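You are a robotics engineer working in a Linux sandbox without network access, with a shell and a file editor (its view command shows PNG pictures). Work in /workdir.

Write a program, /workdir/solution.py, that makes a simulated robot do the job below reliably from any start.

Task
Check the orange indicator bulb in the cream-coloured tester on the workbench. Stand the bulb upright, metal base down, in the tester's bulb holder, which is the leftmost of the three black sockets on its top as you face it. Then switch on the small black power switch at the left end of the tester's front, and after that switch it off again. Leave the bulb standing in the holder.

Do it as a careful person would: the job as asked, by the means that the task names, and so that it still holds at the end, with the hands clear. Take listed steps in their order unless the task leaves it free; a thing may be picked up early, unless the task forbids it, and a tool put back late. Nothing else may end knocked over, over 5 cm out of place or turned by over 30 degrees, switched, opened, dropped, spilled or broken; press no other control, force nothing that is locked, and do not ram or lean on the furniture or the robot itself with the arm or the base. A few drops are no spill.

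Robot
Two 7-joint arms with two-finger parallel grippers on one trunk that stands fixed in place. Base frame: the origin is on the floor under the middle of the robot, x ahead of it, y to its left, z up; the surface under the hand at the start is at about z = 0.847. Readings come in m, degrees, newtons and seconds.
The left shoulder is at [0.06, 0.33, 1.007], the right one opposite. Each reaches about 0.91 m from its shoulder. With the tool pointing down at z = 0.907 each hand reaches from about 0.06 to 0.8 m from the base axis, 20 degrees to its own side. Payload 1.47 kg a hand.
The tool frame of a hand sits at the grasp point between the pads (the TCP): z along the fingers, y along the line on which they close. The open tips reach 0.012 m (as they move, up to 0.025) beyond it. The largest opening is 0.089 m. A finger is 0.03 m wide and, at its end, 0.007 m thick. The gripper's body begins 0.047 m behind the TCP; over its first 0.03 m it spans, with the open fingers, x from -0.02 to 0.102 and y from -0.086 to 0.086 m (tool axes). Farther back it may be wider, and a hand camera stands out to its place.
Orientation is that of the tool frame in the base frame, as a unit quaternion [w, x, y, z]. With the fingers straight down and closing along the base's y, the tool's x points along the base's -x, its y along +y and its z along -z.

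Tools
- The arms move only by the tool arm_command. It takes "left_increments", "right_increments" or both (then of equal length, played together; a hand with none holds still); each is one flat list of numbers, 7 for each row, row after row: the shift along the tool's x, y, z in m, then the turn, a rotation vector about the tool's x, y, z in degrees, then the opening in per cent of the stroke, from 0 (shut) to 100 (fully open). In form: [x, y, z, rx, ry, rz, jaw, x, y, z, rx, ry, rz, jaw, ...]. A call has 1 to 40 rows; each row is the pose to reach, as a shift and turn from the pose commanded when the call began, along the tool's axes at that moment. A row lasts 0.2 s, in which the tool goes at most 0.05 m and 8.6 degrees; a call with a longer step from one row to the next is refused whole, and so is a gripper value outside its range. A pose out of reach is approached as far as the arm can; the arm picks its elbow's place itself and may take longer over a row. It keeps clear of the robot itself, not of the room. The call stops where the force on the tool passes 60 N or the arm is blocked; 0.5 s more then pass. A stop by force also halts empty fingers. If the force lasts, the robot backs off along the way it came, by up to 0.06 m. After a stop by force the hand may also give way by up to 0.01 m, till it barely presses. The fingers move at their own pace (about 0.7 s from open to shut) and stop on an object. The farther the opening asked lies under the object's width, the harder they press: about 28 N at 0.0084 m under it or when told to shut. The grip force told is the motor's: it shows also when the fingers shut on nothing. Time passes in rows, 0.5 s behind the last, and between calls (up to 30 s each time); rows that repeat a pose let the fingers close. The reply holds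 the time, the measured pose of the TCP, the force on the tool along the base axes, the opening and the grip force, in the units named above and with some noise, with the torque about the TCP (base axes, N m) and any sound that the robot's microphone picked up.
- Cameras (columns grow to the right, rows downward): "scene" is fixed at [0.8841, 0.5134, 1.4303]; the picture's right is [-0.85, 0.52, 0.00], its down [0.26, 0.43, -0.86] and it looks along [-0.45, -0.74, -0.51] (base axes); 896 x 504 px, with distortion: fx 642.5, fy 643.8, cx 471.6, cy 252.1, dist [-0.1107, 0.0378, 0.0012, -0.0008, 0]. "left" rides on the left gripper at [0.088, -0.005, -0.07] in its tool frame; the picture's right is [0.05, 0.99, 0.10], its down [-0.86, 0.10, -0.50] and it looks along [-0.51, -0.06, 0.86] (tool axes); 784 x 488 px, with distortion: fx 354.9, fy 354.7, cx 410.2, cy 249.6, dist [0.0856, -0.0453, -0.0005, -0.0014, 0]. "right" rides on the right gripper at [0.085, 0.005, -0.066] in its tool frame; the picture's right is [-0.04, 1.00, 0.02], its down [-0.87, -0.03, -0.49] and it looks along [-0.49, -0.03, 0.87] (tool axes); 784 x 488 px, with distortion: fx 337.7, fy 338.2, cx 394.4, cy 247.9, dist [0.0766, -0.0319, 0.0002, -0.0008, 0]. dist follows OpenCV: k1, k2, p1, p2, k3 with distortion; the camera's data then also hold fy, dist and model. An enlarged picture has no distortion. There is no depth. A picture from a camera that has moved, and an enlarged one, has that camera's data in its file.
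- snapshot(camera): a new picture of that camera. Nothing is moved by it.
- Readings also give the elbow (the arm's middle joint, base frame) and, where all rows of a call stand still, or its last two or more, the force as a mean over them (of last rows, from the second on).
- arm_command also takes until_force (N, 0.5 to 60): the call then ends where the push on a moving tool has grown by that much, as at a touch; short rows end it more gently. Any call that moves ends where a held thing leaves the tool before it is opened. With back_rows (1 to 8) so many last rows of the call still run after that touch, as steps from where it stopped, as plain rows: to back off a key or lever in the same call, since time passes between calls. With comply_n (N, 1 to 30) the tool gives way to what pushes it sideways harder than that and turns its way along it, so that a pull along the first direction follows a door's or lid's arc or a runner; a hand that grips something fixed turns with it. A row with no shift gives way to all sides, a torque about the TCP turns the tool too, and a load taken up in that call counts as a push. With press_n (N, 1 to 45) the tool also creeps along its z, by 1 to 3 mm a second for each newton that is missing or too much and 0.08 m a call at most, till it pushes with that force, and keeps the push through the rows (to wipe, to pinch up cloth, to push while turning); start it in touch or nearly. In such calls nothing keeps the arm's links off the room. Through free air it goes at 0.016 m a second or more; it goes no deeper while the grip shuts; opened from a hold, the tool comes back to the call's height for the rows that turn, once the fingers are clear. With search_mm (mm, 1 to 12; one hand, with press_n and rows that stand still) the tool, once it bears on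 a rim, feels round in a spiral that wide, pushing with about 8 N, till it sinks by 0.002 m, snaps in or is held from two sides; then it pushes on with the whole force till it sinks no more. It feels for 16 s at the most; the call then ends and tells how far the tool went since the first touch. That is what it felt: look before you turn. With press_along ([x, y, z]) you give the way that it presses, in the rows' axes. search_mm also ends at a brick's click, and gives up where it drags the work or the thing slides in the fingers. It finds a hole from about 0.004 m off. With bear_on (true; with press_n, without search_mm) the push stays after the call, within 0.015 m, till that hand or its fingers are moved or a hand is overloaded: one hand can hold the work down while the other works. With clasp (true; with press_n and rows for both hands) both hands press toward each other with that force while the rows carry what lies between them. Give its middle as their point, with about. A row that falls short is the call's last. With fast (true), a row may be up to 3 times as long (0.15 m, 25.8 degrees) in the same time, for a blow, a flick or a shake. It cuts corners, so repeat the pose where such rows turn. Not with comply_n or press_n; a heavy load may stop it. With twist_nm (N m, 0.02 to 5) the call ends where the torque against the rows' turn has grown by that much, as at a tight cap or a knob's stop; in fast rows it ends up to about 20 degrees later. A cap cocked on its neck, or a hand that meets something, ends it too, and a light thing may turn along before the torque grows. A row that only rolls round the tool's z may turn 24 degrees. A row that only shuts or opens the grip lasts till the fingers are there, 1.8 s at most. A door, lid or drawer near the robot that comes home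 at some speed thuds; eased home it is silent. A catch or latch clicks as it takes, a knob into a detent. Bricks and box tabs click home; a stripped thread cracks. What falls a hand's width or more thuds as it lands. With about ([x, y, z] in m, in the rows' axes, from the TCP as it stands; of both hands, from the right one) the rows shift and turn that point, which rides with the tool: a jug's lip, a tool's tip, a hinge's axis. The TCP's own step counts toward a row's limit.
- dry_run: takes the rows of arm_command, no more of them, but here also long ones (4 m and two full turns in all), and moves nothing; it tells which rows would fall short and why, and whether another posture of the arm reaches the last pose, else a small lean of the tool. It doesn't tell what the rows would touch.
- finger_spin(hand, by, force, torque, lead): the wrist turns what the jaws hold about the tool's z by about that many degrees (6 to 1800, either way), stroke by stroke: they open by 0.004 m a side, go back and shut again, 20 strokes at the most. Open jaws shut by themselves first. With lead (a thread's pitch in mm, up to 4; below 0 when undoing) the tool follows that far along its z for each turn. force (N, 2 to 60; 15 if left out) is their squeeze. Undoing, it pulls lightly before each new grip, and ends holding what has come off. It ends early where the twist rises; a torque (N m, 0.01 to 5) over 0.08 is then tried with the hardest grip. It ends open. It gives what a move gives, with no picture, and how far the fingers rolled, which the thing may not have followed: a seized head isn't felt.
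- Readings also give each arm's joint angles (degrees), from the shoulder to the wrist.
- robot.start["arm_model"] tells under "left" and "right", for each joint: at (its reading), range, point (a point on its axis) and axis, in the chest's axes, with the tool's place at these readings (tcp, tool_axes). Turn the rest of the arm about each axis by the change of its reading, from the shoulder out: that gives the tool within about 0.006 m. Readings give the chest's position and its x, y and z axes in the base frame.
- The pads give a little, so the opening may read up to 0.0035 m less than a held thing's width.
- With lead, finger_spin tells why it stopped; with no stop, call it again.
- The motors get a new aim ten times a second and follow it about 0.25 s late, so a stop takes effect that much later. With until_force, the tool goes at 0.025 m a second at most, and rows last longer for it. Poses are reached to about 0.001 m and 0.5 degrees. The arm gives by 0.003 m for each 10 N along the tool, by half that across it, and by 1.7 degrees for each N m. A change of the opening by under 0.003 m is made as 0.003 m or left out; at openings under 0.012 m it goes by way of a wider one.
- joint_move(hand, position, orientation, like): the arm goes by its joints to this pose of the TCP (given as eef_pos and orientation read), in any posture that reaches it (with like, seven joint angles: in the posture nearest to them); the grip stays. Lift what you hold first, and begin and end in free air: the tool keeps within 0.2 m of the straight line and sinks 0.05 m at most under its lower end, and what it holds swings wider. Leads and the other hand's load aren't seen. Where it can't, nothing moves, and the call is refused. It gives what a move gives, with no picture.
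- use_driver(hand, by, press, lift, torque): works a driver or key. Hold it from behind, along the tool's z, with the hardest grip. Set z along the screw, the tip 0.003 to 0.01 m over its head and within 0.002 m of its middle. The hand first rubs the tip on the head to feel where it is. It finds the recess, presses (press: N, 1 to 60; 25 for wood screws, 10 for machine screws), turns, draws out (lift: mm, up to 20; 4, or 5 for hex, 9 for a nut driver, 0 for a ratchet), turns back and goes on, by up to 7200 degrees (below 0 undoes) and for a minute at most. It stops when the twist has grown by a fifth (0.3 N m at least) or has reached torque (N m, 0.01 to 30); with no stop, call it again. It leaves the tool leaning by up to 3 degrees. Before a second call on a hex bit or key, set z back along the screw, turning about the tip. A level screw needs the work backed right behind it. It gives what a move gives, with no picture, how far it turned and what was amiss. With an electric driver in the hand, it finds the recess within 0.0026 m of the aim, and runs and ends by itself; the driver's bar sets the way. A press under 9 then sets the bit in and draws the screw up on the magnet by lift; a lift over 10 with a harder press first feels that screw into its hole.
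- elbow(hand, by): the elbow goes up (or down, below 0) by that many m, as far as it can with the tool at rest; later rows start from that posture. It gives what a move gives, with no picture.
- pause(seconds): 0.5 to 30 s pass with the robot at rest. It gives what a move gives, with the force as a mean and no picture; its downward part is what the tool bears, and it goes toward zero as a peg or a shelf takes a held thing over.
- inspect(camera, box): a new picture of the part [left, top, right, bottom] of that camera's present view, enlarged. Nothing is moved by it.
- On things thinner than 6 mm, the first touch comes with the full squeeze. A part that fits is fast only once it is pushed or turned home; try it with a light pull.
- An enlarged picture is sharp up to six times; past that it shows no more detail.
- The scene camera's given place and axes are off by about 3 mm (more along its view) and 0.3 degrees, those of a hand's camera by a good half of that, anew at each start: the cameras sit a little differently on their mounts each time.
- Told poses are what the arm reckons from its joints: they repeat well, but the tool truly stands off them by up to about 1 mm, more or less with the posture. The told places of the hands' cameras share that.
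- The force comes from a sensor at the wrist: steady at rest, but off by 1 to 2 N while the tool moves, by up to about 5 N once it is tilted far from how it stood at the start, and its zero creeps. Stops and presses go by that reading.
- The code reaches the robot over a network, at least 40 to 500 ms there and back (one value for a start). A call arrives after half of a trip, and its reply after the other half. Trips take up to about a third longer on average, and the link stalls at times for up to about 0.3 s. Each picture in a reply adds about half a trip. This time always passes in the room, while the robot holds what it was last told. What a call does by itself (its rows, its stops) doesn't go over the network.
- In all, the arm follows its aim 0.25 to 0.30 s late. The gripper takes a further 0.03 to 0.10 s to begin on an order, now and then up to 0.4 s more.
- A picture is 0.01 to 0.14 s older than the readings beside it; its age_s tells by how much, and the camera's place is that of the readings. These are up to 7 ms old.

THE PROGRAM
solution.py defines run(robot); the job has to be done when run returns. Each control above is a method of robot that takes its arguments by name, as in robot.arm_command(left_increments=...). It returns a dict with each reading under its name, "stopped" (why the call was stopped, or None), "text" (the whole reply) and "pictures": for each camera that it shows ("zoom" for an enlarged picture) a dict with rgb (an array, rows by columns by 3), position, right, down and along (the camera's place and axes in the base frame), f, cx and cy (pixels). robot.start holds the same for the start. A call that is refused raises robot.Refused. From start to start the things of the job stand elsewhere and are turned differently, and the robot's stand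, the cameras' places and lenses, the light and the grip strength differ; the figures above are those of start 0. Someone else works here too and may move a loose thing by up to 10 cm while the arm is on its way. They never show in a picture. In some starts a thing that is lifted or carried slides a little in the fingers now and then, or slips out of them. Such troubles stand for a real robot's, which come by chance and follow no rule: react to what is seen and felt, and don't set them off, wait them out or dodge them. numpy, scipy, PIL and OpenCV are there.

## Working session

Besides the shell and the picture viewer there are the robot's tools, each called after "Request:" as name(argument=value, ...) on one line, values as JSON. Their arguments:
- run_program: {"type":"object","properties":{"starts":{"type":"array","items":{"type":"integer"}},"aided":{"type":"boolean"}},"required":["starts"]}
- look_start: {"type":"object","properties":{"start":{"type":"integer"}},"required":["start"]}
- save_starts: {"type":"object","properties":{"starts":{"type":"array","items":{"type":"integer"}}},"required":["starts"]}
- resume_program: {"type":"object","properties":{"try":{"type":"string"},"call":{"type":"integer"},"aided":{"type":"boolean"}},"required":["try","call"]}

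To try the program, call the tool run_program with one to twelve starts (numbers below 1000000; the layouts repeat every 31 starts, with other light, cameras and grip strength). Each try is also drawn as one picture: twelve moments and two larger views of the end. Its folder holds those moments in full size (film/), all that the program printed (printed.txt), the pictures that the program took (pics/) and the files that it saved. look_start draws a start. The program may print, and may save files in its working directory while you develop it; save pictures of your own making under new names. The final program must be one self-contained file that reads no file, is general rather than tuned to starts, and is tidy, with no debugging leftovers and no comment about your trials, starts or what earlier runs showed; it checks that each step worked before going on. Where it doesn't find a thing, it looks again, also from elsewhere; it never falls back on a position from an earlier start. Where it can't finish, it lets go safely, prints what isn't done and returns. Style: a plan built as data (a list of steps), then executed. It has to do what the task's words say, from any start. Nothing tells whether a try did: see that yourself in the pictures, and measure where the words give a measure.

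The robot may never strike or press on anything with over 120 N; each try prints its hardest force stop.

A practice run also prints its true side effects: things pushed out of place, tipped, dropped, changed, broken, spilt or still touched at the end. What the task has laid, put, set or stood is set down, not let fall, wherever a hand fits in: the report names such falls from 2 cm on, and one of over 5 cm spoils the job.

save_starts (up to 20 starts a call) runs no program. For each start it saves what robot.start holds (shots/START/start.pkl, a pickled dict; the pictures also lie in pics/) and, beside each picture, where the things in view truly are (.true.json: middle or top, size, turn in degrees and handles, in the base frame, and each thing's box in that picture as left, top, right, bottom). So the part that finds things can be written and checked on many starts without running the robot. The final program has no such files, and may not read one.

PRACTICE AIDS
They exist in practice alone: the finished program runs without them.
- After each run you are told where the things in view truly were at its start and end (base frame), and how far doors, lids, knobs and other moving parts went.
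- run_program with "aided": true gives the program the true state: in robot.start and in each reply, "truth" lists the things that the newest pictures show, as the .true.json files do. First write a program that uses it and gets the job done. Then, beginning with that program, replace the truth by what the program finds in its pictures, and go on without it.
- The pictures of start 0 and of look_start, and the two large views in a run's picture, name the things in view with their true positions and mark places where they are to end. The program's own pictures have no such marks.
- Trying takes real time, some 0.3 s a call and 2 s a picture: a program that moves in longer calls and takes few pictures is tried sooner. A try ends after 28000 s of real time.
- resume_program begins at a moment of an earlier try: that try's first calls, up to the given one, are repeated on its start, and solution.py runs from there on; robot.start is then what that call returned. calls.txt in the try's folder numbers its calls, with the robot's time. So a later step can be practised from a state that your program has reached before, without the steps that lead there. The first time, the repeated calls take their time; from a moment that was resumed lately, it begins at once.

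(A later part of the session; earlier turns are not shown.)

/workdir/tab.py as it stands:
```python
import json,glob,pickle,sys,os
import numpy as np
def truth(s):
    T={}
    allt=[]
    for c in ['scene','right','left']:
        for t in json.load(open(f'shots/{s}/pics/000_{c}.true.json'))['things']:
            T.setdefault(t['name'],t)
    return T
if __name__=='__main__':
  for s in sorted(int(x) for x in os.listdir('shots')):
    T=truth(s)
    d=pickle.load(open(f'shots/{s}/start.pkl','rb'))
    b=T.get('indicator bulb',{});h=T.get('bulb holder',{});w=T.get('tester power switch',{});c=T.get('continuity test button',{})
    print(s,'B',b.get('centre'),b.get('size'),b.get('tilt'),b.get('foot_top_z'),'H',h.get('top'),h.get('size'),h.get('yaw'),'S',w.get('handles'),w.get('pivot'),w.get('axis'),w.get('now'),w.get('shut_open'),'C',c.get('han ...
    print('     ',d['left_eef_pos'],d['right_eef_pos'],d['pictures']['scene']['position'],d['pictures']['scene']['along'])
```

```bash
cd /workdir && cat src/f_job.py; cat dbg.py build.py lg.sh
```

```text
# ---------------------------------------------------------------- the job

LEAN = 45  # with this lean the hand's camera looks straight down on what the fingers hold
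HOLD = mm(0, 0, 14)  # where the glass sits between the pads
AROUND_BULB, ON_BULB, AROUND_LEVER = 0.044, 0.020, 0.020  # openings of the fingers


class Job:
    """The robot and what it has found out so far."""

    def __init__(self, robot):
        self.robot = robot
        self.arms = [Arm(robot, side) for side in ("left", "right")]
        self.arm = None
        pictures = robot.start["pictures"]
        self.views = [View(pictures["scene"])] + [a.view(pictures[a.side], 4) for a in self.arms]
        self.lookouts = itertools.cycle([(0.58, 0.05), (0.42, -0.15), (0.58, -0.2), (0.55, 0.25)])
        self.tester = None  # its pose
        self.bulb = None  # its pose when last seen
        self.false_spots = []  # orange spots that turned out to be no bulb
        self.grasp = None  # the tool's pose as it took the bulb, for as long as it holds it
        self.in_hand = None  # the bulb's pose in the tool frame

    @property
    def bench(self):
        return BENCH_GUESS if self.tester is None else self.tester.place(CASE)[:, 2].min()

    @property
    def cruise(self):
        return self.bench + 0.2

    def travel(self, pose, elbow_out=0):
        """Go to a pose: up to the cruising height, across and down."""
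        self.arm.rise_to(self.cruise)
        self.arm.swing(pose.at_least(self.cruise), elbow_out)
        if pose.position[2] < self.cruise:
            self.arm.move(pose)

    def hover(self, point, offset):
        """Bring the hand near a point; the offset is in mm: outward, to the left and up."""
        heading = self.arm.heading_to(point)
        position = point + turn(heading * UP) @ mm(*offset)
        poses = (Pose(position, leaning(heading, lean)) for lean in (LEAN, 55, 30, 15))
        self.travel(next(filter(self.arm.reaches, poses), Pose(position, leaning(heading, LEAN))))

    def look_around(self):
        scene = self.robot.snapshot(camera="scene")["pictures"]["scene"]
        self.views = [View(scene), self.arm.look()]

    def work_with(self, arm):
        """Swing the other arm aside and bring this one's camera over the bench."""
        if arm is self.arm:
            return
        idle, = (other for other in self.arms if other is not arm)
        heading = 65 * np.sign(idle.shoulder[1])
        swing = turn((heading - idle.heading_to(idle.pose.position)) * UP)
        aside = idle.shoulder + turn(heading * UP) @ [0.33, 0, 0.2]
        if idle.slide(Pose(aside, swing @ idle.pose.axes)):
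            raise Failed("the idle arm could not be moved aside")
        self.arm = arm
        self.hover(np.array([0.5, 0, self.bench]), (0, 0, 280))


def look_elsewhere(job):
    job.work_with(job.arm or job.arms[0])
    job.hover(np.array([*next(job.lookouts), job.bench]), (0, 0, 280))
    job.look_around()


def find_tester(job):
    job.tester = spot_tester(job.views)
    if job.tester is None:
        raise Failed("the tester is not in view")


def ready_arm(job):
    """Take the arm that reaches the holder with the more room before it for the bulb."""
    holder = job.tester.position
    able = [arm for arm in job.arms if arm.reaches(
        Pose(holder + 0.02 * unit(holder - arm.shoulder), leaning(arm.heading_to(holder), LEAN))
        .at_least(job.cruise))]
    if not able:
        raise Failed("neither arm reaches the holder")
    job.work_with(able[0])


def align_camera(job):
    arm = job.arm
    arm.camera_shift = np.zeros(3)
    fit = fit_camera(arm.look_at(arm.pose.position, 0.09, None), arm.pose, arm.width)
    if fit.support < 0.55:
        raise Failed("the fingers do not stand out in the picture")
    arm.camera_shift = fit.values


def measure_tester(job):
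    views = []
    for offset in ((-90, -70, 150), (-50, 10, 60)):
        job.hover(job.tester.position, offset)
        views.append(job.arm.look())
        fit = fit_tester(views, job.tester, (20, 10, 5, 2))
        if fit.support < 0.4:
            raise Failed("its three sockets are not where they seemed to be")
        job.tester = fit.values
    views.append(job.arm.look_at(job.tester.position, 0.09))
    job.tester = fit_tester(views, job.tester, (3, 2, 1)).values


def find_bulb(job):
    """Spot the bulb, then measure how it stands or lies from two sides."""
    arm, top = job.arm, job.tester.place(CASE)[:, 2].max()
    heights = [floor + rise for floor in (job.bench, top) for rise in mm(13, 24, 34)]
    spot = spot_bulb(job.views, heights, (job.bulb or job.tester).position, job.false_spots)
    if spot is None:
        raise Failed("the bulb is not in view")
    views = []
    for offset in ((-60, 55, 150), (-60, -55, 150)):
        job.hover(spot, offset)
        views.append(arm.look_at(spot, 0.2))
    middle = spot_bulb(views, np.arange(job.bench + 0.01, top + 0.06, 0.006), spot)
    if middle is not None:
        poses = [np.eye(3)] + [turn(heading * UP) @ turn([0, 81, 0]) for heading in range(0, 360, 15)]
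        axes = max(poses, key=lambda a: sum(overlap(v, Pose(middle, a)) for v in views))
        fit = fit_bulb(views, Pose(middle, axes), 10, (6, 4, 2, 1.5))
        if fit.support[0] > 0.6:
            job.bulb, job.views = fit.values, views
            return
    job.false_spots = job.false_spots[-1:] + [spot]
    raise Failed("there is no bulb where it seemed to be")


def crowding(job, pose):
    """How much the hand at this pose is in the way of other things; inf if it would strike."""
    parts = fingers(AROUND_BULB) + fingers(ON_BULB) + HAND
    points = pose.place(np.vstack([filled(part) for part in parts]))
    inside = job.tester.local(points)
    fixed = [CASE, *SOCKETS, *CONTROLS, *NEIGHBOURS]
    if points[:, 2].min() < job.bench + MM or any(within(body, inside, MM).any() for body in fixed):
        return np.inf
    points = pose.place(np.vstack([filled(part) for part in fingers(AROUND_BULB, 5) + HAND]))
    points = points[points[:, 2] < job.bench + 0.05]
    taken = np.ones(len(points))
    for view in job.views:
        bulb = view.silhouette(job.bulb.place(1.2 * part) for part in (GLASS, BASE))
        taken *= view.read(view.busy * (1 - bulb), points)[0]
    return taken.sum()


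def plan_grasp(job):
    """The least cramped grasp from which the bulb can be stood upright, as (hold, axes)."""
    middle, axis = job.bulb.position, job.bulb.axes[:, 2]
    tilt = angle_between(axis, UP)
    if tilt < 30:
        hold, facing = HOLD, job.arm.heading_to(middle)
        options = [(abs(swing) / 10 + abs(lean - LEAN) / 2, leaning(facing + swing, lean))
                   for swing in range(-90, 91, 15) for lean in (25, 35, 45, 55)]
    else:
        hold = mm(0, 0, 18.5)
        options = [(abs(lean - 60) / 2, leaning(heading_of(axis), lean - tilt))
                   for lean in range(48, 79, 6)]
    rated = [(cost + crowding(job, aimed(hold, middle, axes)), axes) for cost, axes in options]
    for cost, axes in sorted(rated, key=lambda pair: pair[0]):
        pose = aimed(hold, middle, axes)
        if cost < np.inf and job.arm.reaches(pose, pose.at_least(job.cruise)):
            LOG("grasp", cost, heading_of(axes[:, 1]) + 90 - job.arm.heading_to(middle), angle_between(-axes[:, 2], UP))
            return hold, axes
    raise Failed("there is no room to grasp the bulb")


def see_bulb_again(job):
    view = job.arm.look_at(job.bulb.position, 0.09)
    fit = fit_bulb([view], job.bulb, 2, (4, 2, 1))
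    if fit.support[0] < 0.6:
        raise Failed("the bulb is no longer where it was")
    return fit.values


def pick_bulb(job):
    arm = job.arm
    hold, axes = plan_grasp(job)
    job.travel(aimed(hold, job.bulb.position + 0.09 * UP, axes))
    arm.grip(AROUND_BULB)
    see_bulb_again(job)
    arm.move(aimed(hold, job.bulb.position, axes), step=0.005, until_force=5)
    see_bulb_again(job)
    arm.grip(ON_BULB)
    job.grasp = arm.pose
    job.in_hand = Pose(hold, axes.T @ job.bulb.axes)
    expect_held(job)
    arm.rise_to(job.cruise)
    expect_held(job)


def expect_held(job):
    if job.arm.width < ON_BULB + 1.5 * MM:
        job.grasp = None
        raise Failed("the bulb is not between the fingers")


def see_held_bulb(job):
    """Measure how the bulb sits in the fingers; gives its foot in the tester's frame."""
    expect_held(job)
    tool = job.arm.pose
    guess = Pose(tool.place(job.in_hand.position), tool.axes @ job.in_hand.axes)
    fit = fit_bulb_from_above(job.arm.look_at(guess.position, 0.07, None), guess)
    if fit.support[0] < 0.5 or fit.support[1:].max() < 0.5:
        raise Failed("the bulb cannot be made out between the fingers")
    job.bulb = fit.values
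    job.in_hand = Pose(tool.local(job.bulb.position), tool.axes.T @ job.bulb.axes)
    return job.tester.local(job.bulb.place(FOOT))


def standing_at(job, foot):
    """The tool's pose that has the held bulb upright with its foot at a point."""
    axis = job.in_hand.axes[:, 2]
    axes = leaning(job.arm.heading_to(foot), np.degrees(np.arctan2(axis[0], -axis[2])))
    return aimed(job.in_hand.place(FOOT), foot, turn_between(axes @ axis, UP) @ axes)


def insert_bulb(job):
    arm, over_rim = job.arm, HOLDER[:, 2].max() * UP + mm(0, 0, 6)
    job.travel(standing_at(job, job.tester.place(over_rim + mm(0, 0, 20))))
    for _ in range(3):
        for _ in range(5):
            miss = see_held_bulb(job) - over_rim
            if np.all(abs(miss) < mm(0.8, 0.8, 2)) and angle_between(job.bulb.axes[:, 2], UP) < 2:
                break
            arm.slide(standing_at(job, job.tester.place(over_rim)), 0.005, until_force=5)
        arm.slide(arm.pose.shifted(-over_rim - mm(0, 0, 3)), 0.002, until_force=3)
        foot = see_held_bulb(job)
        if np.all(abs(foot) < mm(3.5, 3.5, 6)) and angle_between(job.bulb.axes[:, 2], UP) < 8:
            return
        arm.slide(arm.pose.shifted(over_rim - foot[2] * UP), 0.005)
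    raise Failed("the bulb's base does not go into the holder")


def release_bulb(job):
    job.arm.grip(AROUND_BULB)
    job.grasp = None
    job.arm.move(job.arm.pose.shifted(0.06 * UP), step=0.012)


def check_bulb(job):
    seated = job.tester.shifted(-FOOT)
    job.hover(seated.position, (-10, 0, 70))
    job.arm.grip(AROUND_BULB)
    fit = fit_bulb_from_above(job.arm.look_at(seated.position, 0.08), seated)
    foot, tilt = job.tester.local(fit.values.place(FOOT)), angle_between(fit.values.axes[:, 2], UP)
    if fit.support[0] < 0.6 or np.any(abs(foot) > mm(4, 4, 8)) or tilt > 8:
        raise Failed("the bulb does not stand in the holder")


def at_lever(job, point, offset):
    """The tool's pose that has one of its points at this offset, in mm, from the lever's pivot."""
    return aimed(point, job.tester.place(PIVOT + mm(*offset)), job.tester.axes @ leaning(0, 22))


def lever_angle(job):
    """Look at the switch from one side, or else from the other."""
    for place in (mm(-165, -105, 30), mm(-165, 125, 30)):
        job.travel(Pose(job.tester.place(place), job.tester.axes @ leaning(0, 35)))
        fit = fit_lever(job.arm.look_at(job.tester.place(PIVOT + mm(-14, 0, 0)), 0.08), job.tester)
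        if fit.support > 0.6:
            return fit.values
    raise Failed("the switch cannot be made out")


def throw_lever(arm, direction, stroke):
    """Drive the lever by a stroke in mm, then by small steps till it clicks; gives the force."""
    rest, effort = arm.reading("wrist_force"), 0
    for way in mm(stroke, *[3] * 12):
        stopped = arm.slide(arm.pose.shifted(way * unit(direction)), 0.003)
        effort = max(effort, np.linalg.norm(arm.reading("wrist_force") - rest))
        LOG("   throw", arm.reading("wrist_force") - rest, arm.width / MM, arm.pose.position[2] / MM)
        if stopped or effort > 45 or "click" in str(arm.reply.get("heard")):
            break
    return effort


def switch_on(job):
    """Press the lever's end down with the tips of the shut fingers."""
    lever_angle(job)
    job.arm.grip(0.0)
    job.travel(at_lever(job, finger_reach(0) * UP, (-23, -3, 45)))
    job.arm.slide(at_lever(job, finger_reach(0) * UP, (-23, -3, 17)), 0.007)
    job.lever_effort = throw_lever(job.arm, job.tester.axes @ [-0.35, 0, -1], 9)
    if lever_angle(job) > LEVER_ON + 7:
        raise Failed("the lever is not down")


def switch_off(job):
    """Pinch the lever by its sides and pull it up.

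    The fingers stay close to the tester, clear of what stands before it.  The arm
    lifts little, so the stiffer the lever, the nearer to its end it is taken.
    """
    arm, pads = job.arm, mm(0, 0, 17)
    out = np.interp(job.lever_effort, (8, 16), (24, 35))
    arm.grip(AROUND_LEVER)
    job.travel(at_lever(job, pads, (-out, 0, 35)), elbow_out=35)
    arm.move(at_lever(job, pads, (-out, 0, -12)), step=0.005, until_force=6)
    arm.grip(0.0)
    throw_lever(arm, UP, 22)
    arm.grip(AROUND_LEVER)
    if lever_angle(job) < LEVER_OFF - 5:
        job.lever_effort = max(job.lever_effort, 8) + 4
        raise Failed("the lever is not up")


def let_go(job):
    """Put the bulb back down if it is held, open the fingers and lift the hand."""
    arm = job.arm
    if job.grasp is not None:
        job.travel(job.grasp.shifted(0.03 * UP))
        arm.slide(job.grasp.shifted(-3 * MM * UP), 0.002, until_force=3)
        job.grasp = None
        arm.grip(AROUND_BULB)
    arm.grip(max(arm.opening, AROUND_LEVER))
    arm.rise_to(job.cruise)
    arm.grip(WIDEST)


def look_again(job):
    let_go(job)
    job.hover(job.bulb.position, (-60, 0, 200))
    job.look_around()


def withdraw(job):
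    job.hover(job.tester.position, (-200, 0, 200))


Step = namedtuple("Step", "goal action remedy resume")

PLAN = [
    Step("find the tester", find_tester, look_elsewhere, find_tester),
    Step("get an arm ready", ready_arm, look_elsewhere, find_tester),
    Step("align the hand's camera", align_camera, look_elsewhere, align_camera),
    Step("measure the tester", measure_tester, look_elsewhere, find_tester),
    Step("find the bulb", find_bulb, look_elsewhere, find_bulb),
    Step("pick up the bulb", pick_bulb, look_again, find_bulb),
    Step("stand the bulb in the holder", insert_bulb, look_again, find_bulb),
    Step("let go of the bulb", release_bulb, let_go, check_bulb),
    Step("see that the bulb stands", check_bulb, look_again, find_bulb),
    Step("switch the tester on", switch_on, let_go, switch_on),
    Step("switch the tester off", switch_off, let_go, switch_off),
    Step("see that the bulb still stands", check_bulb, look_again, find_bulb),
    Step("take the hand away", withdraw, let_go, withdraw),
]
SETBACKS_ALLOWED = 12


def run(robot):
    """Work through the plan; after a setback apply the step's remedy and resume where it says."""
    job, index, remedy = Job(robot), 0, None
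    for _ in range(SETBACKS_ALLOWED):
        try:
            if remedy:
                remedy(job)
            while index < len(PLAN):
                PLAN[index].action(job)
                index += 1
            print("Done: the bulb stands in the holder; the tester was switched on and off.")
            return
        except (Failed, robot.Refused) as setback:
            step = PLAN[index]
            print(f"Could not {step.goal}: {setback}")
            index, remedy = [s.action for s in PLAN].index(step.resume), step.remedy
    if job.arm:
        with contextlib.suppress(Failed, robot.Refused):
            let_go(job)
    print("Not done: " + ", ".join(step.goal for step in PLAN[index:]))


# ======== development only
import pickle
DEBUG=[]
np.set_printoptions(precision=1,suppress=True,linewidth=200)
_log=open('log.txt','w')
def LOG(*a):
    print(*[f'{x:.2f}' if isinstance(x,float) else x for x in a],file=_log,flush=True)
TRUTH={};REC=[]
class Spy:
    def __init__(s,r):
        s.r=r;s.start=r.start;s.Refused=r.Refused;s.note(r.start)
    def note(s,r):
        t=r.get('truth')
        if t: TRUTH.update({x['name']:x for x in (t['things'] if isinstance(t,dict) else t)})
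    def __getattr__(s,n):
        def f(**k):
            r=getattr(s.r,n)(**k);s.note(r)
            if r.get('stopped') or r.get('heard'): LOG('   *',n,r.get('t'),(r.get('stopped') or '')[:110],r.get('heard',''))
            if n=='joint_move': LOG('     swing',r['t'],np.round(k['position'],3).tolist(),np.round(r[k['hand']+'_joint angles']).astype(int))
            return r
        return f
def _draw(name,views):
    ims=[]
    for v in views:
        im=v.rgb.copy()
        for V,k in DEBUG[-1]: cv2.polylines(im,[np.int32(np.clip(cv2.convexHull(v.project(V).astype(np.float32)),-5e3,5e3)*16)],True,(0,255,0),1,cv2.LINE_AA,4)
        ims.append(im)
    cv2.imwrite(f'f{len(REC):02d}_{name}.jpg',np.hstack(ims)[...,::-1])
def _bare(x):
    if isinstance(x,View): return ('View',{k:x.__dict__[k] for k in('rgb','position','axes','focal','centre','dist','clear')})
    if isinstance(x,Pose): return ('Pose',tuple(x))
    if isinstance(x,Fit): return ('Fit',[_bare(y) for y in x])
    if isinstance(x,list): return [_bare(y) for y in x]
    return x
_depth=[0]
def _spy(name):
    f=globals()[name]
    def g(*a,**k):
        _depth[0]+=1;r=f(*a,**k);_depth[0]-=1
        if _depth[0]: return r
        REC.append((name,_bare(list(a)),_bare(r),dict(TRUTH)))
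        if name.startswith('fit'):
            _draw(name,a[0] if isinstance(a[0],list) else [a[0]]);sup=np.round(np.array(r.support)*100)
            if 'bulb' in name:
                b=TRUTH.get('indicator bulb');T=JOB[0].tester
                LOG('  ',name,'foot',T.local(r.values.place(FOOT))/MM,'tilt',angle_between(r.values.axes[:,2],UP),sup,'w',JOB[0].arm.width/MM,*(('err',(r.values.place(mm(0,0,-10))-b['centre'])/MM,b['tilt']) if b else ()))
            elif 'tester' in name:
                b=TRUTH.get('bulb holder');LOG('  ',name,r.values.position/MM,heading_of(r.values.axes[:,0]),sup,*(('err',(r.values.position-b['top'])/MM,b['yaw']+90) if b else ()))
            elif 'lever' in name: LOG('  ',name,r.values,sup,TRUTH.get('tester power switch',{}).get('now',''))
            else: LOG('  ',name,r.values/MM,sup)
        else: LOG('  ',name,None if r is None else (r.position if isinstance(r,Pose) else r)/MM)
        DEBUG.clear()
        return r
    globals()[name]=g
for _n in('spot_tester','spot_bulb','fit_camera','fit_bulb','fit_bulb_from_above','fit_tester','fit_lever'): _spy(_n)
JOB=[];_init=Job.__init__
def _i(s,r): JOB.append(s);_init(s,r)
Job.__init__=_i
_w={}
def _wrap(f):
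    def g(job): LOG(f.__name__,job.arm.reply['t'] if job.arm else 0);f(job)
    return _w.setdefault(f,g)
PLAN=[Step(s.goal,*map(_wrap,s[1:])) for s in PLAN]
_run=run
_print=print
def print(*a,**k):
    _print(*a,**k)
    if not k: _print(*a,file=_log,flush=True)
#HOOK
def run(robot):
    try: _run(Spy(robot))
    finally: pickle.dump(REC,open('rec.pkl','wb'))
import glob,sys,re
s='\n\n\n'.join(open(f).read().strip() for f in sorted(glob.glob('src/*.py')))+'\n'
if len(sys.argv)>1 and sys.argv[1]=='final':
    s=''.join(l for l in s.splitlines(True) if not re.match(r'\s*(DEBUG\.append|LOG)\(',l))
else:
    s+=open('dbg.py').read().replace('#HOOK',''.join(open(f).read() for f in sys.argv[1:]))
open('solution.py','w').write(s);compile(s,'solution.py','exec');print(len(s.splitlines()),'lines')
#!/bin/bash
# lg.sh RUN pattern
for d in $(ls -d runs/$1_start* | sort -V); do echo "== $d"; grep -E "$2" $d/log.txt | cut -c1-${3:-150}; done
```

```bash
cd /workdir; echo; sed -n '/switch_on/,$p' runs/013_start3/log.txt | cut -c1-170 | head -40; echo ======; sed -n '/insert_bulb/,/switch_on/p' runs/013_start4/log.txt | cut -c1-170
```

```text
switch_on 55.40
     swing 58.80 [0.581, -0.217, 1.05] [ 53  49   3  42 -34  72  63]
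   fit_lever 25.91 93.00 0.00
     swing 64.90 [0.638, -0.097, 1.05] [ 37  41   8  51 -21  73  49]
   throw [-1.4  0.6  3.1] 0.00 923.20
   throw [-1.8  0.   2.3] 0.00 918.10
   throw [0.2 0.2 0.1] 0.00 914.10
   throw [-0.1 -0.2  0.6] 0.00 911.70
   throw [-0.1 -0.1  0.5] 0.00 908.50
   * arm_command 73.80  click
   throw [0.4 0.  0.1] 0.00 906.30
     swing 77.30 [0.581, -0.217, 1.05] [ 53  49   4  42 -34  72  64]
   fit_lever -22.81 99.00 50.00
switch_off 78.60
     swing 84.00 [0.64, -0.094, 1.05] [ 22  46  42  50 -47  80  57]
   throw [ 11.  -10.  -25.2] 14.10 894.70
   throw [ 12.2 -10.8 -26.1] 14.10 895.10
   throw [ 13.  -11.4 -26.2] 14.10 895.90
   throw [ 13.8 -11.7 -26.3] 14.10 896.80
   throw [ 14.2 -11.9 -26.3] 14.10 897.60
   throw [ 16.  -13.1 -26.9] 14.10 898.00
   throw [ 16.4 -13.  -26.4] 14.10 898.20
   * arm_command 99.50 stopped in row 2 (left hand): the force on the tool passed its limit at 60 N (the readings are from after the  click
   throw [ 1.  -1.4 -3.6] 14.10 908.50
     swing 105.60 [0.581, -0.217, 1.05] [ 53  49   4  42 -34  72  64]
   fit_lever 25.88 96.00 0.20
check_bulb 106.90
     swing 111.80 [0.732, -0.099, 1.05] [32 38  1 71 -1 26  0]
   fit_bulb_from_above foot [ 0.4 -0.3  0.3] tilt 0.26 [100.   0.  97.] w 43.50 err [-0.8 -0.2  2.9] 0
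withdraw 115.00
     swing 117.90 [0.572, 0.003, 1.138] [ 31  -4   2 114   1  25  -1]
Done: the bulb stands in the holder; the tester was switched on and off.
======
insert_bulb 77.50
     swing 79.20 [0.686, -0.081, 1.054] [33 26  0 89  0 20  0]
   fit_bulb_from_above foot [-2.3 -2.6 41.9] tilt 3.54 [100.   0. 100.] w 23.80 err [ 0.2 -0.5  1.1] 3
   fit_bulb_from_above foot [-0.2 -1.2 25.2] tilt 2.19 [ 97.   0. 100.] w 23.80 err [0.4 0.3 2.5] 1
   fit_bulb_from_above foot [ 0.4  0.4 20.3] tilt 0.34 [ 93.   0. 100.] w 23.80 err [ 0.4 -0.1  2.6] 1
   * arm_command 88.90 stopped in row 10 (left hand): the force on the tool changed by as much as was asked; the commanded pose now l 
   fit_bulb_from_above foot [0.5 0.3 7.2] tilt 0.75 [ 94.   0. 100.] w 23.80 err [ 0.3 -0.2  2.5] 1
   fit_bulb_from_above foot [ 0.5  0.4 19.9] tilt 0.22 [ 96.   0. 100.] w 23.80 err [ 0.5 -0.   2.2] 1
   * arm_command 94.70 stopped in row 10 (left hand): the force on the tool changed by as much as was asked; the commanded pose now l 
   fit_bulb_from_above foot [0.6 0.  7.1] tilt 0.64 [ 93.   0. 100.] w 23.80 err [ 0.3 -0.5  2.4] 1
   fit_bulb_from_above foot [ 0.2  0.5 20.2] tilt 0.21 [ 94.   0. 100.] w 23.80 err [0.2 0.1 2.5] 1
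   * arm_command 100.60 stopped in row 10 (left hand): the force on the tool changed by as much as was asked; the commanded pose now l 
   fit_bulb_from_above foot [0.6 0.2 7. ] tilt 0.72 [ 97.   0. 100.] w 23.80 err [ 0.3 -0.4  2.3] 1
Could not stand the bulb in the holder: the bulb's base does not go into the holder
look_again 102.90
     swing 106.10 [0.437, -0.379, 1.054] [62 39  0 68 -1 28  1]
     swing 120.10 [0.644, -0.053, 1.183] [32 13  1 85  0 36  0]
find_bulb 120.10
   spot_bulb [ 440.  -385.   888.3]
     swing 124.00 [0.46, -0.306, 1.054] [ 57  27   0  87   8  21 -10]
     swing 129.30 [0.363, -0.358, 1.054] [66 27  0 87 -9 22 11]
   spot_bulb [ 440.  -390.   882.3]
   fit_bulb foot [-244.8 -312.5  -85.5] tilt 0.32 [100. 100.] w 88.90 err [ 0.1 -0.6  1.8] 0
pick_bulb 130.70
grasp 0.00 0.00 45.00
     swing 134.80 [0.434, -0.382, 1.054] [62 39  1 67 -1 29  1]
   fit_bulb foot [-244.5 -312.3  -87.5] tilt 0.37 [100.   0.] w 44.10 err [ 0.3 -0.4 -0.2] 0
   fit_bulb foot [-244.3 -312.2  -86.6] tilt 0.36 [100.   0.] w 44.10 err [ 0.5 -0.3  0.7] 0
insert_bulb 148.50
     swing 150.20 [0.686, -0.081, 1.054] [33 26  0 88  1 21  0]
   fit_bulb_from_above foot [-0.7 -1.5 38.9] tilt 3.20 [ 96.   0. 100.] w 23.80 err [-0.2  0.4  1.1] 3
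   fit_bulb_from_above foot [-0.3  0.3 21.2] tilt 0.48 [ 94.   0. 100.] w 23.80 err [-0.5 -0.   2.5] 1
   * arm_command 158.30 stopped in row 12 (left hand): the force on the tool changed by as much as was asked; the commanded pose now l 
   fit_bulb_from_above foot [ 0.5 -0.3  3.1] tilt 0.61 [ 97.   0. 100.] w 23.80 err [ 0.2 -0.7  2.4] 1
release_bulb 158.30
check_bulb 162.80
     swing 165.20 [0.686, -0.081, 1.054] [34 26  0 88  1 21 -1]
   fit_bulb_from_above foot [-0.1 -0.3  3.2] tilt 0.52 [100.   0.  90.] w 44.50 err [0.  0.5 2.5] 0
switch_on 166.30
```

```bash
cd /workdir && sed -n '/switch_on/,$p' runs/013_start5/log.txt | cut -c1-170 | head -60; echo ======; sed -n '/insert_bulb/,/switch_on/p' runs/013_start9/log.txt | cut -c1-170; ls runs/013_start9
```

```text
switch_on 59.20
     swing 63.10 [0.536, -0.259, 1.048] [ 55  46   7  48 -36  67  61]
   fit_lever 26.63 96.00 0.00
     swing 70.20 [0.612, -0.151, 1.048] [ 43  44   4  47 -18  72  42]
   throw [ 0.5 -0.7  5.6] 0.00 923.70
   throw [-0.9 -0.1  2.3] 0.00 917.40
   throw [-1.2 -0.1  1.3] 0.00 912.70
   throw [ 0.5 -0.9  0.3] 0.00 910.00
   * arm_command 79.60  click
   throw [ 0.  -0.2  0.1] 0.00 906.40
     swing 83.50 [0.536, -0.259, 1.048] [ 55  46   8  48 -36  67  61]
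   fit_lever -24.19 89.00 50.00
switch_off 85.10
     swing 90.90 [0.614, -0.148, 1.048] [ 27  50  45  45 -49  80  51]
   throw [  9.4  -8.3 -23.9] 13.90 892.60
   throw [  9.6  -8.  -23.4] 13.90 892.80
   throw [ 11.5 -10.1 -24.4] 13.90 893.00
   throw [ 11.9 -10.1 -23.6] 13.90 893.00
   throw [ 13.2 -11.1 -23.7] 13.90 893.40
   * arm_command 105.90 stopped in row 2 (left hand): the arm was blocked (hand on something outside); the commanded pose is now the m 
   throw [ 3.9 -2.8 -8.2] 13.90 894.10
     swing 112.30 [0.536, -0.259, 1.048] [ 55  46   8  49 -36  67  61]
   fit_lever -23.76 94.00 50.00
Could not switch the tester off: the lever is not up
let_go 113.80
switch_off 117.90
     swing 121.60 [0.609, -0.147, 1.048] [ 26  48  45  48 -49  79  52]
   * arm_command 129.90  click
   throw [-3.4  0.9 -7.2] 13.90 906.70
     swing 136.40 [0.536, -0.259, 1.048] [ 55  46   7  48 -35  67  61]
   fit_lever 26.53 96.00 0.00
check_bulb 138.70
     swing 144.20 [0.704, -0.168, 1.048] [38 42  0 64 -1 29  0]
   fit_bulb_from_above foot [1.1 0.1 2. ] tilt 0.54 [100.   0. 100.] w 44.50 err [-0.1 -0.3  2.8] 0
withdraw 146.90
     swing 150.60 [0.554, -0.052, 1.136] [ 37  -1   1 111   0  25   0]
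Done: the bulb stands in the holder; the tester was switched on and off.
======
insert_bulb 49.40
     swing 52.40 [0.73, -0.051, 1.045] [29 51  2 37 -1 68  0]
   fit_bulb_from_above foot [-22.8   1.3  46.5] tilt 40.00 [84. 20. 40.] w 24.10 err [-6.9  1.   1.4] 0
Could not stand the bulb in the holder: the bulb cannot be made out between the fingers
look_again 53.70
     swing 58.80 [0.266, -0.26, 1.045] [ 73  21   7  81 -28  71  77]
   * arm_command 65.50 stopped in row 17 (left hand): the force on the tool changed by as much as was asked; the commanded pose now l 
     swing 74.20 [0.251, -0.204, 1.081] [ 68 -10   2 130   1  15  -1]
find_bulb 74.20
   spot_bulb [ 270.  -260.   858.5]
     swing 77.30 [0.302, -0.185, 1.045] [ 66  -7   0 132  18  10 -21]
     swing 82.90 [0.198, -0.222, 1.045] [ 72  -7   3 132 -18  11  21]
   spot_bulb [ 270.  -260.   879.5]
   fit_bulb foot [-456.3 -223.7  -87. ] tilt 0.27 [100. 100.] w 88.40 err [-0.6 -0.2  1.4] 0
pick_bulb 84.50
grasp 18.95 45.00 25.00
     swing 89.70 [0.266, -0.259, 1.045] [ 73  16   5  90 -24  60  62]
   fit_bulb foot [-456.  -223.5  -84.9] tilt 0.15 [100.  40.] w 43.70 err [-0.3 -0.1  3.6] 0
   fit_bulb foot [-467.9 -224.9  -82.5] tilt 11.67 [39.  0.] w 43.70 err [-57.3  63.6   5.4] 0
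Could not pick up the bulb: the bulb is no longer where it was
look_again 98.50
     swing 106.30 [0.251, -0.205, 1.08] [ 64 -10   6 129   3  15  -3]
find_bulb 106.30
   spot_bulb [ 320.  -325.   869.5]
     swing 109.40 [0.349, -0.249, 1.045] [ 61   8   3 115  13  13 -16]
     swing 114.50 [0.247, -0.29, 1.045] [ 75   8  -2 115 -14  13  17]
   spot_bulb [ 320.  -325.   879.5]
   fit_bulb foot [-403.9 -286.1  -87.3] tilt 0.32 [100. 100.] w 88.80 err [-0.4  0.6  1.2] 0
pick_bulb 115.70
grasp 0.00 -0.00 45.00
     swing 120.10 [0.318, -0.316, 1.045] [ 65  16   3 104  -2  15   1]
   fit_bulb foot [-404.  -286.   -88.7] tilt 0.34 [100.   0.] w 44.40 err [-0.6  0.7 -0.2] 0
   fit_bulb foot [-403.8 -285.9  -87.3] tilt 0.18 [100.   0.] w 44.40 err [-0.3  0.7  1.2] 0
insert_bulb 134.20
     swing 136.30 [0.727, -0.049, 1.045] [29 31  1 83  0 22 -1]
   fit_bulb_from_above foot [-0.5 -0.9 40. ] tilt 0.34 [100.   0. 100.] w 25.20 err [-0.2  0.4  1.5] 0
   fit_bulb_from_above foot [-0.1  0.1 20. ] tilt 0.50 [100.   0. 100.] w 25.20 err [0.2 0.4 1.5] 0
   * arm_command 144.70 stopped in row 12 (left hand): the force on the tool changed by as much as was asked; the commanded pose now l 
   fit_bulb_from_above foot [ 0.2 -0.1  1.7] tilt 0.67 [100.   0. 100.] w 25.20 err [-0.7  0.2  2.2] 0
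release_bulb 144.70
check_bulb 149.20
     swing 151.70 [0.727, -0.049, 1.045] [30 31  0 83 -1 22  1]
   fit_bulb_from_above foot [-0.  -0.1  1.7] tilt 0.45 [100.   0.  88.] w 43.70 err [-0.7  0.2  2.2] 0
switch_on 153.00
calls.txt
f02_fit_camera.jpg
f03_fit_tester.jpg
f04_fit_tester.jpg
f05_fit_tester.jpg
f08_fit_bulb.jpg
f09_fit_bulb.jpg
f10_fit_bulb.jpg
f11_fit_bulb_from_above.jpg
f14_fit_bulb.jpg
f15_fit_bulb.jpg
f16_fit_bulb.jpg
f19_fit_bulb.jpg
f20_fit_bulb.jpg
f21_fit_bulb.jpg
f22_fit_bulb_from_above.jpg
f23_fit_bulb_from_above.jpg
f24_fit_bulb_from_above.jpg
f25_fit_bulb_from_above.jpg
f26_fit_lever.jpg
f27_fit_lever.jpg
f28_fit_lever.jpg
f29_fit_bulb_from_above.jpg
film
film.png
log.txt
pics
printed.txt
rec.pkl
solution.py
```

```bash
cd /workdir && cat h1.py; cat lib.py; cat mont.py; grep -n "from_above" runs/013_start11/log.txt | cut -c1-140; ls runs/013_start11 | grep above; python mont.py pics/a.png 2 0.7 runs/013_start9/f11_fit_bulb_from_above.jpg runs/013_start9/f22_fit_bulb_from_above.jpg runs/013_start11/f19_fit_bulb_from_above.jpg runs/013_start11/f28_fit_bulb_from_above.jpg
```

```text
def experiment(job):
    arm=job.arm;tips=finger_reach(0)*UP;pads=mm(0,0,17)
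    def drive(d,ways,pt):
        rest=arm.reading('wrist_force');o=''
        for w in ways:
            st=arm.slide(arm.pose.shifted(w*MM*d),0.003);F=(arm.reading('wrist_force')-rest)@job.tester.axes
            o+=f"z{(job.tester.local(arm.pose.place(pt))-PIVOT)[2]/MM:.0f}:{F[0]:.0f},{F[2]:.0f} "
            if st or arm.reply.get('heard') or np.linalg.norm(F)>50: break
        LOG('  ',o,arm.width/MM,arm.reading('joint angles').round());return arm.reply.get('heard')
    on=False
    for out,el in((35,0),(30,0),(24,25),(24,40),(30,40),(35,40)):
        if not on:
            arm.grip(0.0);job.travel(at_lever(job,tips,25,40));arm.slide(at_lever(job,tips,25,17),0.01)
            drive(-UP,[6]+[3]*9 if out==35 else [18]+[3]*4,tips);on=True
        arm.rise_to(job.cruise);arm.grip(0.020);LOG('try',out,el)
        job.travel(at_lever(job,pads,out,40),el);arm.slide(at_lever(job,pads,out,-12),0.005,until_force=6);arm.grip(0.0)
        on=not drive(UP,[5]*10,pads);arm.grip(0.020);arm.rise_to(job.cruise)
PLAN=PLAN[:4]+[Step('x',experiment,None,experiment)];SETBACKS_ALLOWED=1
import glob,pickle,time
from PIL import Image
DEBUG=[];LOG=print
for f in sorted(glob.glob('src/*.py')): exec(compile(open(f).read(),f,'exec'))
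from tab import truth
np.set_printoptions(precision=2,suppress=True,linewidth=200)
def draw(v,parts,im=None):
    im=v.rgb.copy() if im is None else im
    for V,k in parts: cv2.polylines(im,[np.int32(cv2.convexHull(v.project(V).astype(np.float32))*16)],True,(0,255,0),1,cv2.LINE_AA,4)
    return im
def gray(a,lo,hi): return cv2.cvtColor(np.uint8(np.clip((a-lo)/(hi-lo),0,1)*255),cv2.COLOR_GRAY2RGB)
def sheet(ims,cols,scale=1,out='pics/a.png'):
    ims=[cv2.resize(i,None,fx=scale,fy=scale,interpolation=cv2.INTER_AREA) for i in ims]
    h=max(i.shape[0] for i in ims);w=max(i.shape[1] for i in ims)
    M=np.zeros((h*-(-len(ims)//cols),w*cols,3),np.uint8)
    for k,i in enumerate(ims): M[k//cols*h:k//cols*h+i.shape[0],k%cols*w:k%cols*w+i.shape[1]]=i
    Image.fromarray(M).save(out)
def things(r):
    t=r['truth'];return {x['name']:x for x in (t['things'] if isinstance(t,dict) else t)}
def start_views(s):
    d=pickle.load(open(f'shots/{s}/start.pkl','rb'));vs=[]
    for k,p in d['pictures'].items():
        v=View(p)
        if k!='scene':
            P=Pose(np.array(d[k+'_eef_pos']),Rotation.from_quat(d[k+'_orientation'],scalar_first=True).as_matrix())
            v.hide(P.place(f) for f in fingers(d[k+'_gripper_width'],3))
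        vs.append(v)
    return vs
import sys
from PIL import Image
def mont(files,out,cols=2,scale=1.0):
    ims=[Image.open(f).convert('RGB') for f in files]
    ims=[im.resize((int(im.width*scale),int(im.height*scale)),Image.LANCZOS) for im in ims]
    w=max(i.width for i in ims);h=max(i.height for i in ims)
    M=Image.new('RGB',(w*cols,h*((len(ims)+cols-1)//cols)))
    for i,im in enumerate(ims): M.paste(im,((i%cols)*w,(i//cols)*h))
    M.save(out)
if __name__=='__main__': mont(sys.argv[4:],sys.argv[1],int(sys.argv[2]),float(sys.argv[3]))
40:   fit_bulb_from_above foot [ 0.2  0.9 38.6] tilt 0.82 [ 96.   0. 100.] w 24.40 err [ 0.3 -0.4  1.2] 1
41:   fit_bulb_from_above foot [ 0.1 -0.  19.9] tilt 0.42 [ 97.   0. 100.] w 24.40 err [0.4 0.  1.5] 0
43:   fit_bulb_from_above foot [ 0.5 -0.1  1.9] tilt 0.25 [ 94.   0. 100.] w 24.40 err [-0.3 -0.1  1.5] 0
47:   fit_bulb_from_above foot [ 5.2 -4.3  6.4] tilt 10.70 [100.   0.  49.] w 43.70 err [ 1.  -1.3  5.6] 0
64:   fit_bulb_from_above foot [ 0.7  0.6 39.3] tilt 0.74 [100.   0. 100.] w 25.50 err [ 0.5 -0.3  1.9] 1
65:   fit_bulb_from_above foot [-0.3 -0.2 20.4] tilt 0.57 [100.   0. 100.] w 25.50 err [-0.4  0.   2. ] 1
67:   fit_bulb_from_above foot [ 0.  -0.8  3.5] tilt 1.07 [100.   0. 100.] w 25.50 err [-0.3 -0.6  3.1] 0
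71:   fit_bulb_from_above foot [ 4.  -4.4  6.3] tilt 10.53 [100.   0.  57.] w 44.00 err [ 0.8 -1.4  5.5] 0
88:   fit_bulb_from_above foot [ 1.9  0.5 40. ] tilt 2.30 [100.   0. 100.] w 25.20 err [ 0.  -0.5  1.6] 2
89:   fit_bulb_from_above foot [ 0.1 -0.9 20.6] tilt 0.40 [100.   0. 100.] w 25.20 err [ 0.2 -0.6  2.2] 0
90:   fit_bulb_from_above foot [ 0.   0.6 19.8] tilt 0.23 [100.   0. 100.] w 25.20 err [ 0.2 -0.4  1.4] 1
92:   fit_bulb_from_above foot [0.1 0.5 3.2] tilt 0.57 [100.   0. 100.] w 25.20 err [-0.  -0.5  2.8] 1
96:   fit_bulb_from_above foot [ 4.3 -3.1  6. ] tilt 9.79 [100.   0.  50.] w 43.70 err [ 1.2 -0.6  5.3] 0
113:   fit_bulb_from_above foot [ 0.7 -0.7 39.1] tilt 1.56 [ 96.   0. 100.] w 24.10 err [0.2 0.5 1.7] 1
114:   fit_bulb_from_above foot [ 0.3  0.1 20.5] tilt 0.39 [ 96.   0. 100.] w 24.10 err [0.4 0.3 2.1] 0
116:   fit_bulb_from_above foot [ 0.9 -0.3  2.7] tilt 0.92 [ 94.   0. 100.] w 24.10 err [-0.3  0.   2.3] 0
120:   fit_bulb_from_above foot [ 0.6 -0.3  2.9] tilt 1.00 [100.   0.  86.] w 43.70 err [-0.3  0.2  2.5] 0
141:   fit_bulb_from_above foot [ 5.2 -3.9  6.6] tilt 10.89 [100.   0.  54.] w 44.50 err [ 0.9 -0.8  5.7] 0
158:   fit_bulb_from_above foot [-0.2  0.3 39.6] tilt 1.01 [100.   0. 100.] w 25.50 err [-0.3 -0.2  2.2] 1
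159:   fit_bulb_from_above foot [-0.3 -0.  20.2] tilt 0.47 [100.   0. 100.] w 25.50 err [-0.3  0.1  1.8] 1
161:   fit_bulb_from_above foot [ 0.7 -0.4  3.5] tilt 1.21 [100.   0. 100.] w 25.50 err [ 0.3 -0.3  3.1] 1
165:   fit_bulb_from_above foot [ 0.1 -0.6  3. ] tilt 0.80 [100.   0.  86.] w 44.00 err [ 0.2 -0.2  2.6] 0
186:   fit_bulb_from_above foot [-0.3 -0.6  3.5] tilt 0.84 [100.   0.  89.] w 44.50 err [-0.1 -0.1  3.1] 0
f16_fit_bulb_from_above.jpg
f17_fit_bulb_from_above.jpg
f18_fit_bulb_from_above.jpg
f19_fit_bulb_from_above.jpg
f25_fit_bulb_from_above.jpg
f26_fit_bulb_from_above.jpg
f27_fit_bulb_from_above.jpg
f28_fit_bulb_from_above.jpg
f34_fit_bulb_from_above.jpg
f35_fit_bulb_from_above.jpg
f36_fit_bulb_from_above.jpg
f37_fit_bulb_from_above.jpg
f38_fit_bulb_from_above.jpg
f44_fit_bulb_from_above.jpg
f45_fit_bulb_from_above.jpg
f46_fit_bulb_from_above.jpg
f47_fit_bulb_from_above.jpg
f51_fit_bulb_from_above.jpg
f57_fit_bulb_from_above.jpg
f58_fit_bulb_from_above.jpg
f59_fit_bulb_from_above.jpg
f60_fit_bulb_from_above.jpg
f64_fit_bulb_from_above.jpg
```

View /workdir/pics/a.png

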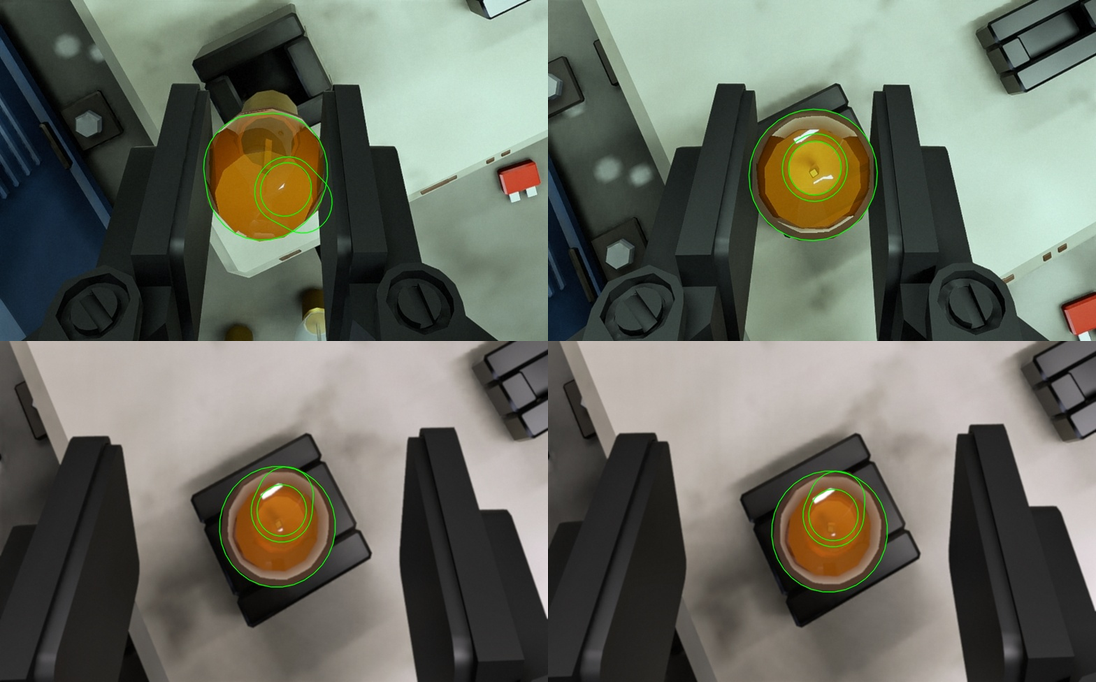

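```bash
cd /workdir && sed -n '/^find_bulb/,$p' runs/013_start1/log.txt | cut -c1-190 | head -34; ls runs/013_start1/pics | head -20; head -30 runs/013_start1/calls.txt | cut -c1-150 | tail -18
```

```text
find_bulb 16.30
   spot_bulb [ 510.  -125.   868.8]
     swing 20.30 [0.507, -0.044, 1.045] [ 39  -4   2 129  18  10 -21]
     swing 24.70 [0.429, -0.121, 1.045] [ 47  -4   3 129 -17  10  20]
   spot_bulb [ 510.  -125.   860.8]
   fit_bulb foot [-224.1 -220.5  -88.2] tilt 0.52 [100. 100.] w 88.80 err [ 0.5 -0.8  2.6] 0
pick_bulb 25.60
grasp 4.50 45.00 45.00
     swing 30.30 [0.498, -0.122, 1.045] [ 47  12  10 102 -52  50  85]
   fit_bulb foot [-224.1 -220.3  -89.1] tilt 0.29 [100.   0.] w 44.40 err [ 0.5 -0.7  1.7] 0
   fit_bulb foot [-226.5 -227.   -88.9] tilt 0.50 [9. 0.] w 44.40 err [-61.4  10.9  15.9] 83
Could not pick up the bulb: the bulb is no longer where it was
look_again 37.90
     swing 44.90 [0.465, -0.079, 1.079] [ 46  -8   0 128   0  15   0]
find_bulb 44.90
   spot_bulb [ 560.  -135.   857.8]
     swing 47.20 [0.554, -0.054, 1.045] [ 44   4  -5 120  17  12 -20]
     swing 51.50 [0.479, -0.134, 1.045] [ 54   4  -6 120 -16  12  18]
   spot_bulb [ 560.  -135.   860.8]
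   fit_bulb foot [-143.7 -244.5  -82.2] tilt 81.46 [69. 95.] w 88.80 err [-0.1  0.1  2.1] 83
pick_bulb 52.70
grasp 229.82 192.30 3.46
Could not pick up the bulb: it found no way there; nothing moved
look_again 55.00
     swing 56.60 [0.514, -0.093, 1.056] [ 47   2  -4 121   1  12  -1]
find_bulb 56.60
   spot_bulb [ 560.  -135.   857.8]
     swing 58.90 [0.554, -0.054, 1.045] [ 42   4  -4 120  18  12 -20]
     swing 63.20 [0.479, -0.134, 1.045] [ 53   4  -5 120 -15  11  18]
   spot_bulb [ 560.  -135.   860.8]
   fit_bulb foot [-143.5 -245.   -83.3] tilt 81.76 [66. 94.] w 88.80 err [ 0.1 -0.3  0.9] 83
pick_bulb 64.40
grasp 233.31 192.23 3.76
     swing 71.30 [0.557, -0.134, 1.045] [  43   53    2   26   -2   97 -167]
000_left.json
000_left.png
000_right.json
000_right.png
000_scene.json
000_scene.png
004_zoom.json
004_zoom.png
007_left.json
007_left.png
010_left.json
010_left.png
011_zoom.json
011_zoom.png
016_zoom.json
016_zoom.png
021_zoom.json
021_zoom.png
027_zoom.json
027_zoom.png
13 21.6 s inspect
14 22.9 s arm_command
15 24.7 s joint_move
16 25.6 s arm_command
17 25.9 s inspect
18 28.1 s arm_command
19 30.3 s joint_move
20 31.7 s arm_command
21 33.2 s arm_command
22 33.4 s inspect
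23 37.9 s arm_command
24 38.2 s inspect
25 40.7 s arm_command
26 42.3 s arm_command
27 44.9 s joint_move
28 45.1 s snapshot
29 45.5 s snapshot
30 47.2 s joint_move
```

```bash
cd /workdir && ls runs/013_start1 | head -12; ls runs/013_start1/pics/*.png | head -16; cd runs/013_start1; python ../../mont.py ../../pics/a.png 2 0.7 f09_fit_bulb.jpg f10_fit_bulb.jpg $(ls pics/*zoom.png | sed -n '7,8p')
```

```text
calls.txt
f02_fit_camera.jpg
f03_fit_tester.jpg
f04_fit_tester.jpg
f05_fit_tester.jpg
f08_fit_bulb.jpg
f09_fit_bulb.jpg
f10_fit_bulb.jpg
f13_fit_bulb.jpg
f16_fit_bulb.jpg
f17_fit_bulb.jpg
f20_fit_bulb.jpg
runs/013_start1/pics/000_left.png
runs/013_start1/pics/000_right.png
runs/013_start1/pics/000_scene.png
runs/013_start1/pics/004_zoom.png
runs/013_start1/pics/007_left.png
runs/013_start1/pics/010_left.png
runs/013_start1/pics/011_zoom.png
runs/013_start1/pics/016_zoom.png
runs/013_start1/pics/021_zoom.png
runs/013_start1/pics/027_zoom.png
runs/013_start1/pics/030_zoom.png
runs/013_start1/pics/035_scene.png
runs/013_start1/pics/036_left.png
runs/013_start1/pics/039_zoom.png
runs/013_start1/pics/044_zoom.png
runs/013_start1/pics/049_scene.png
```

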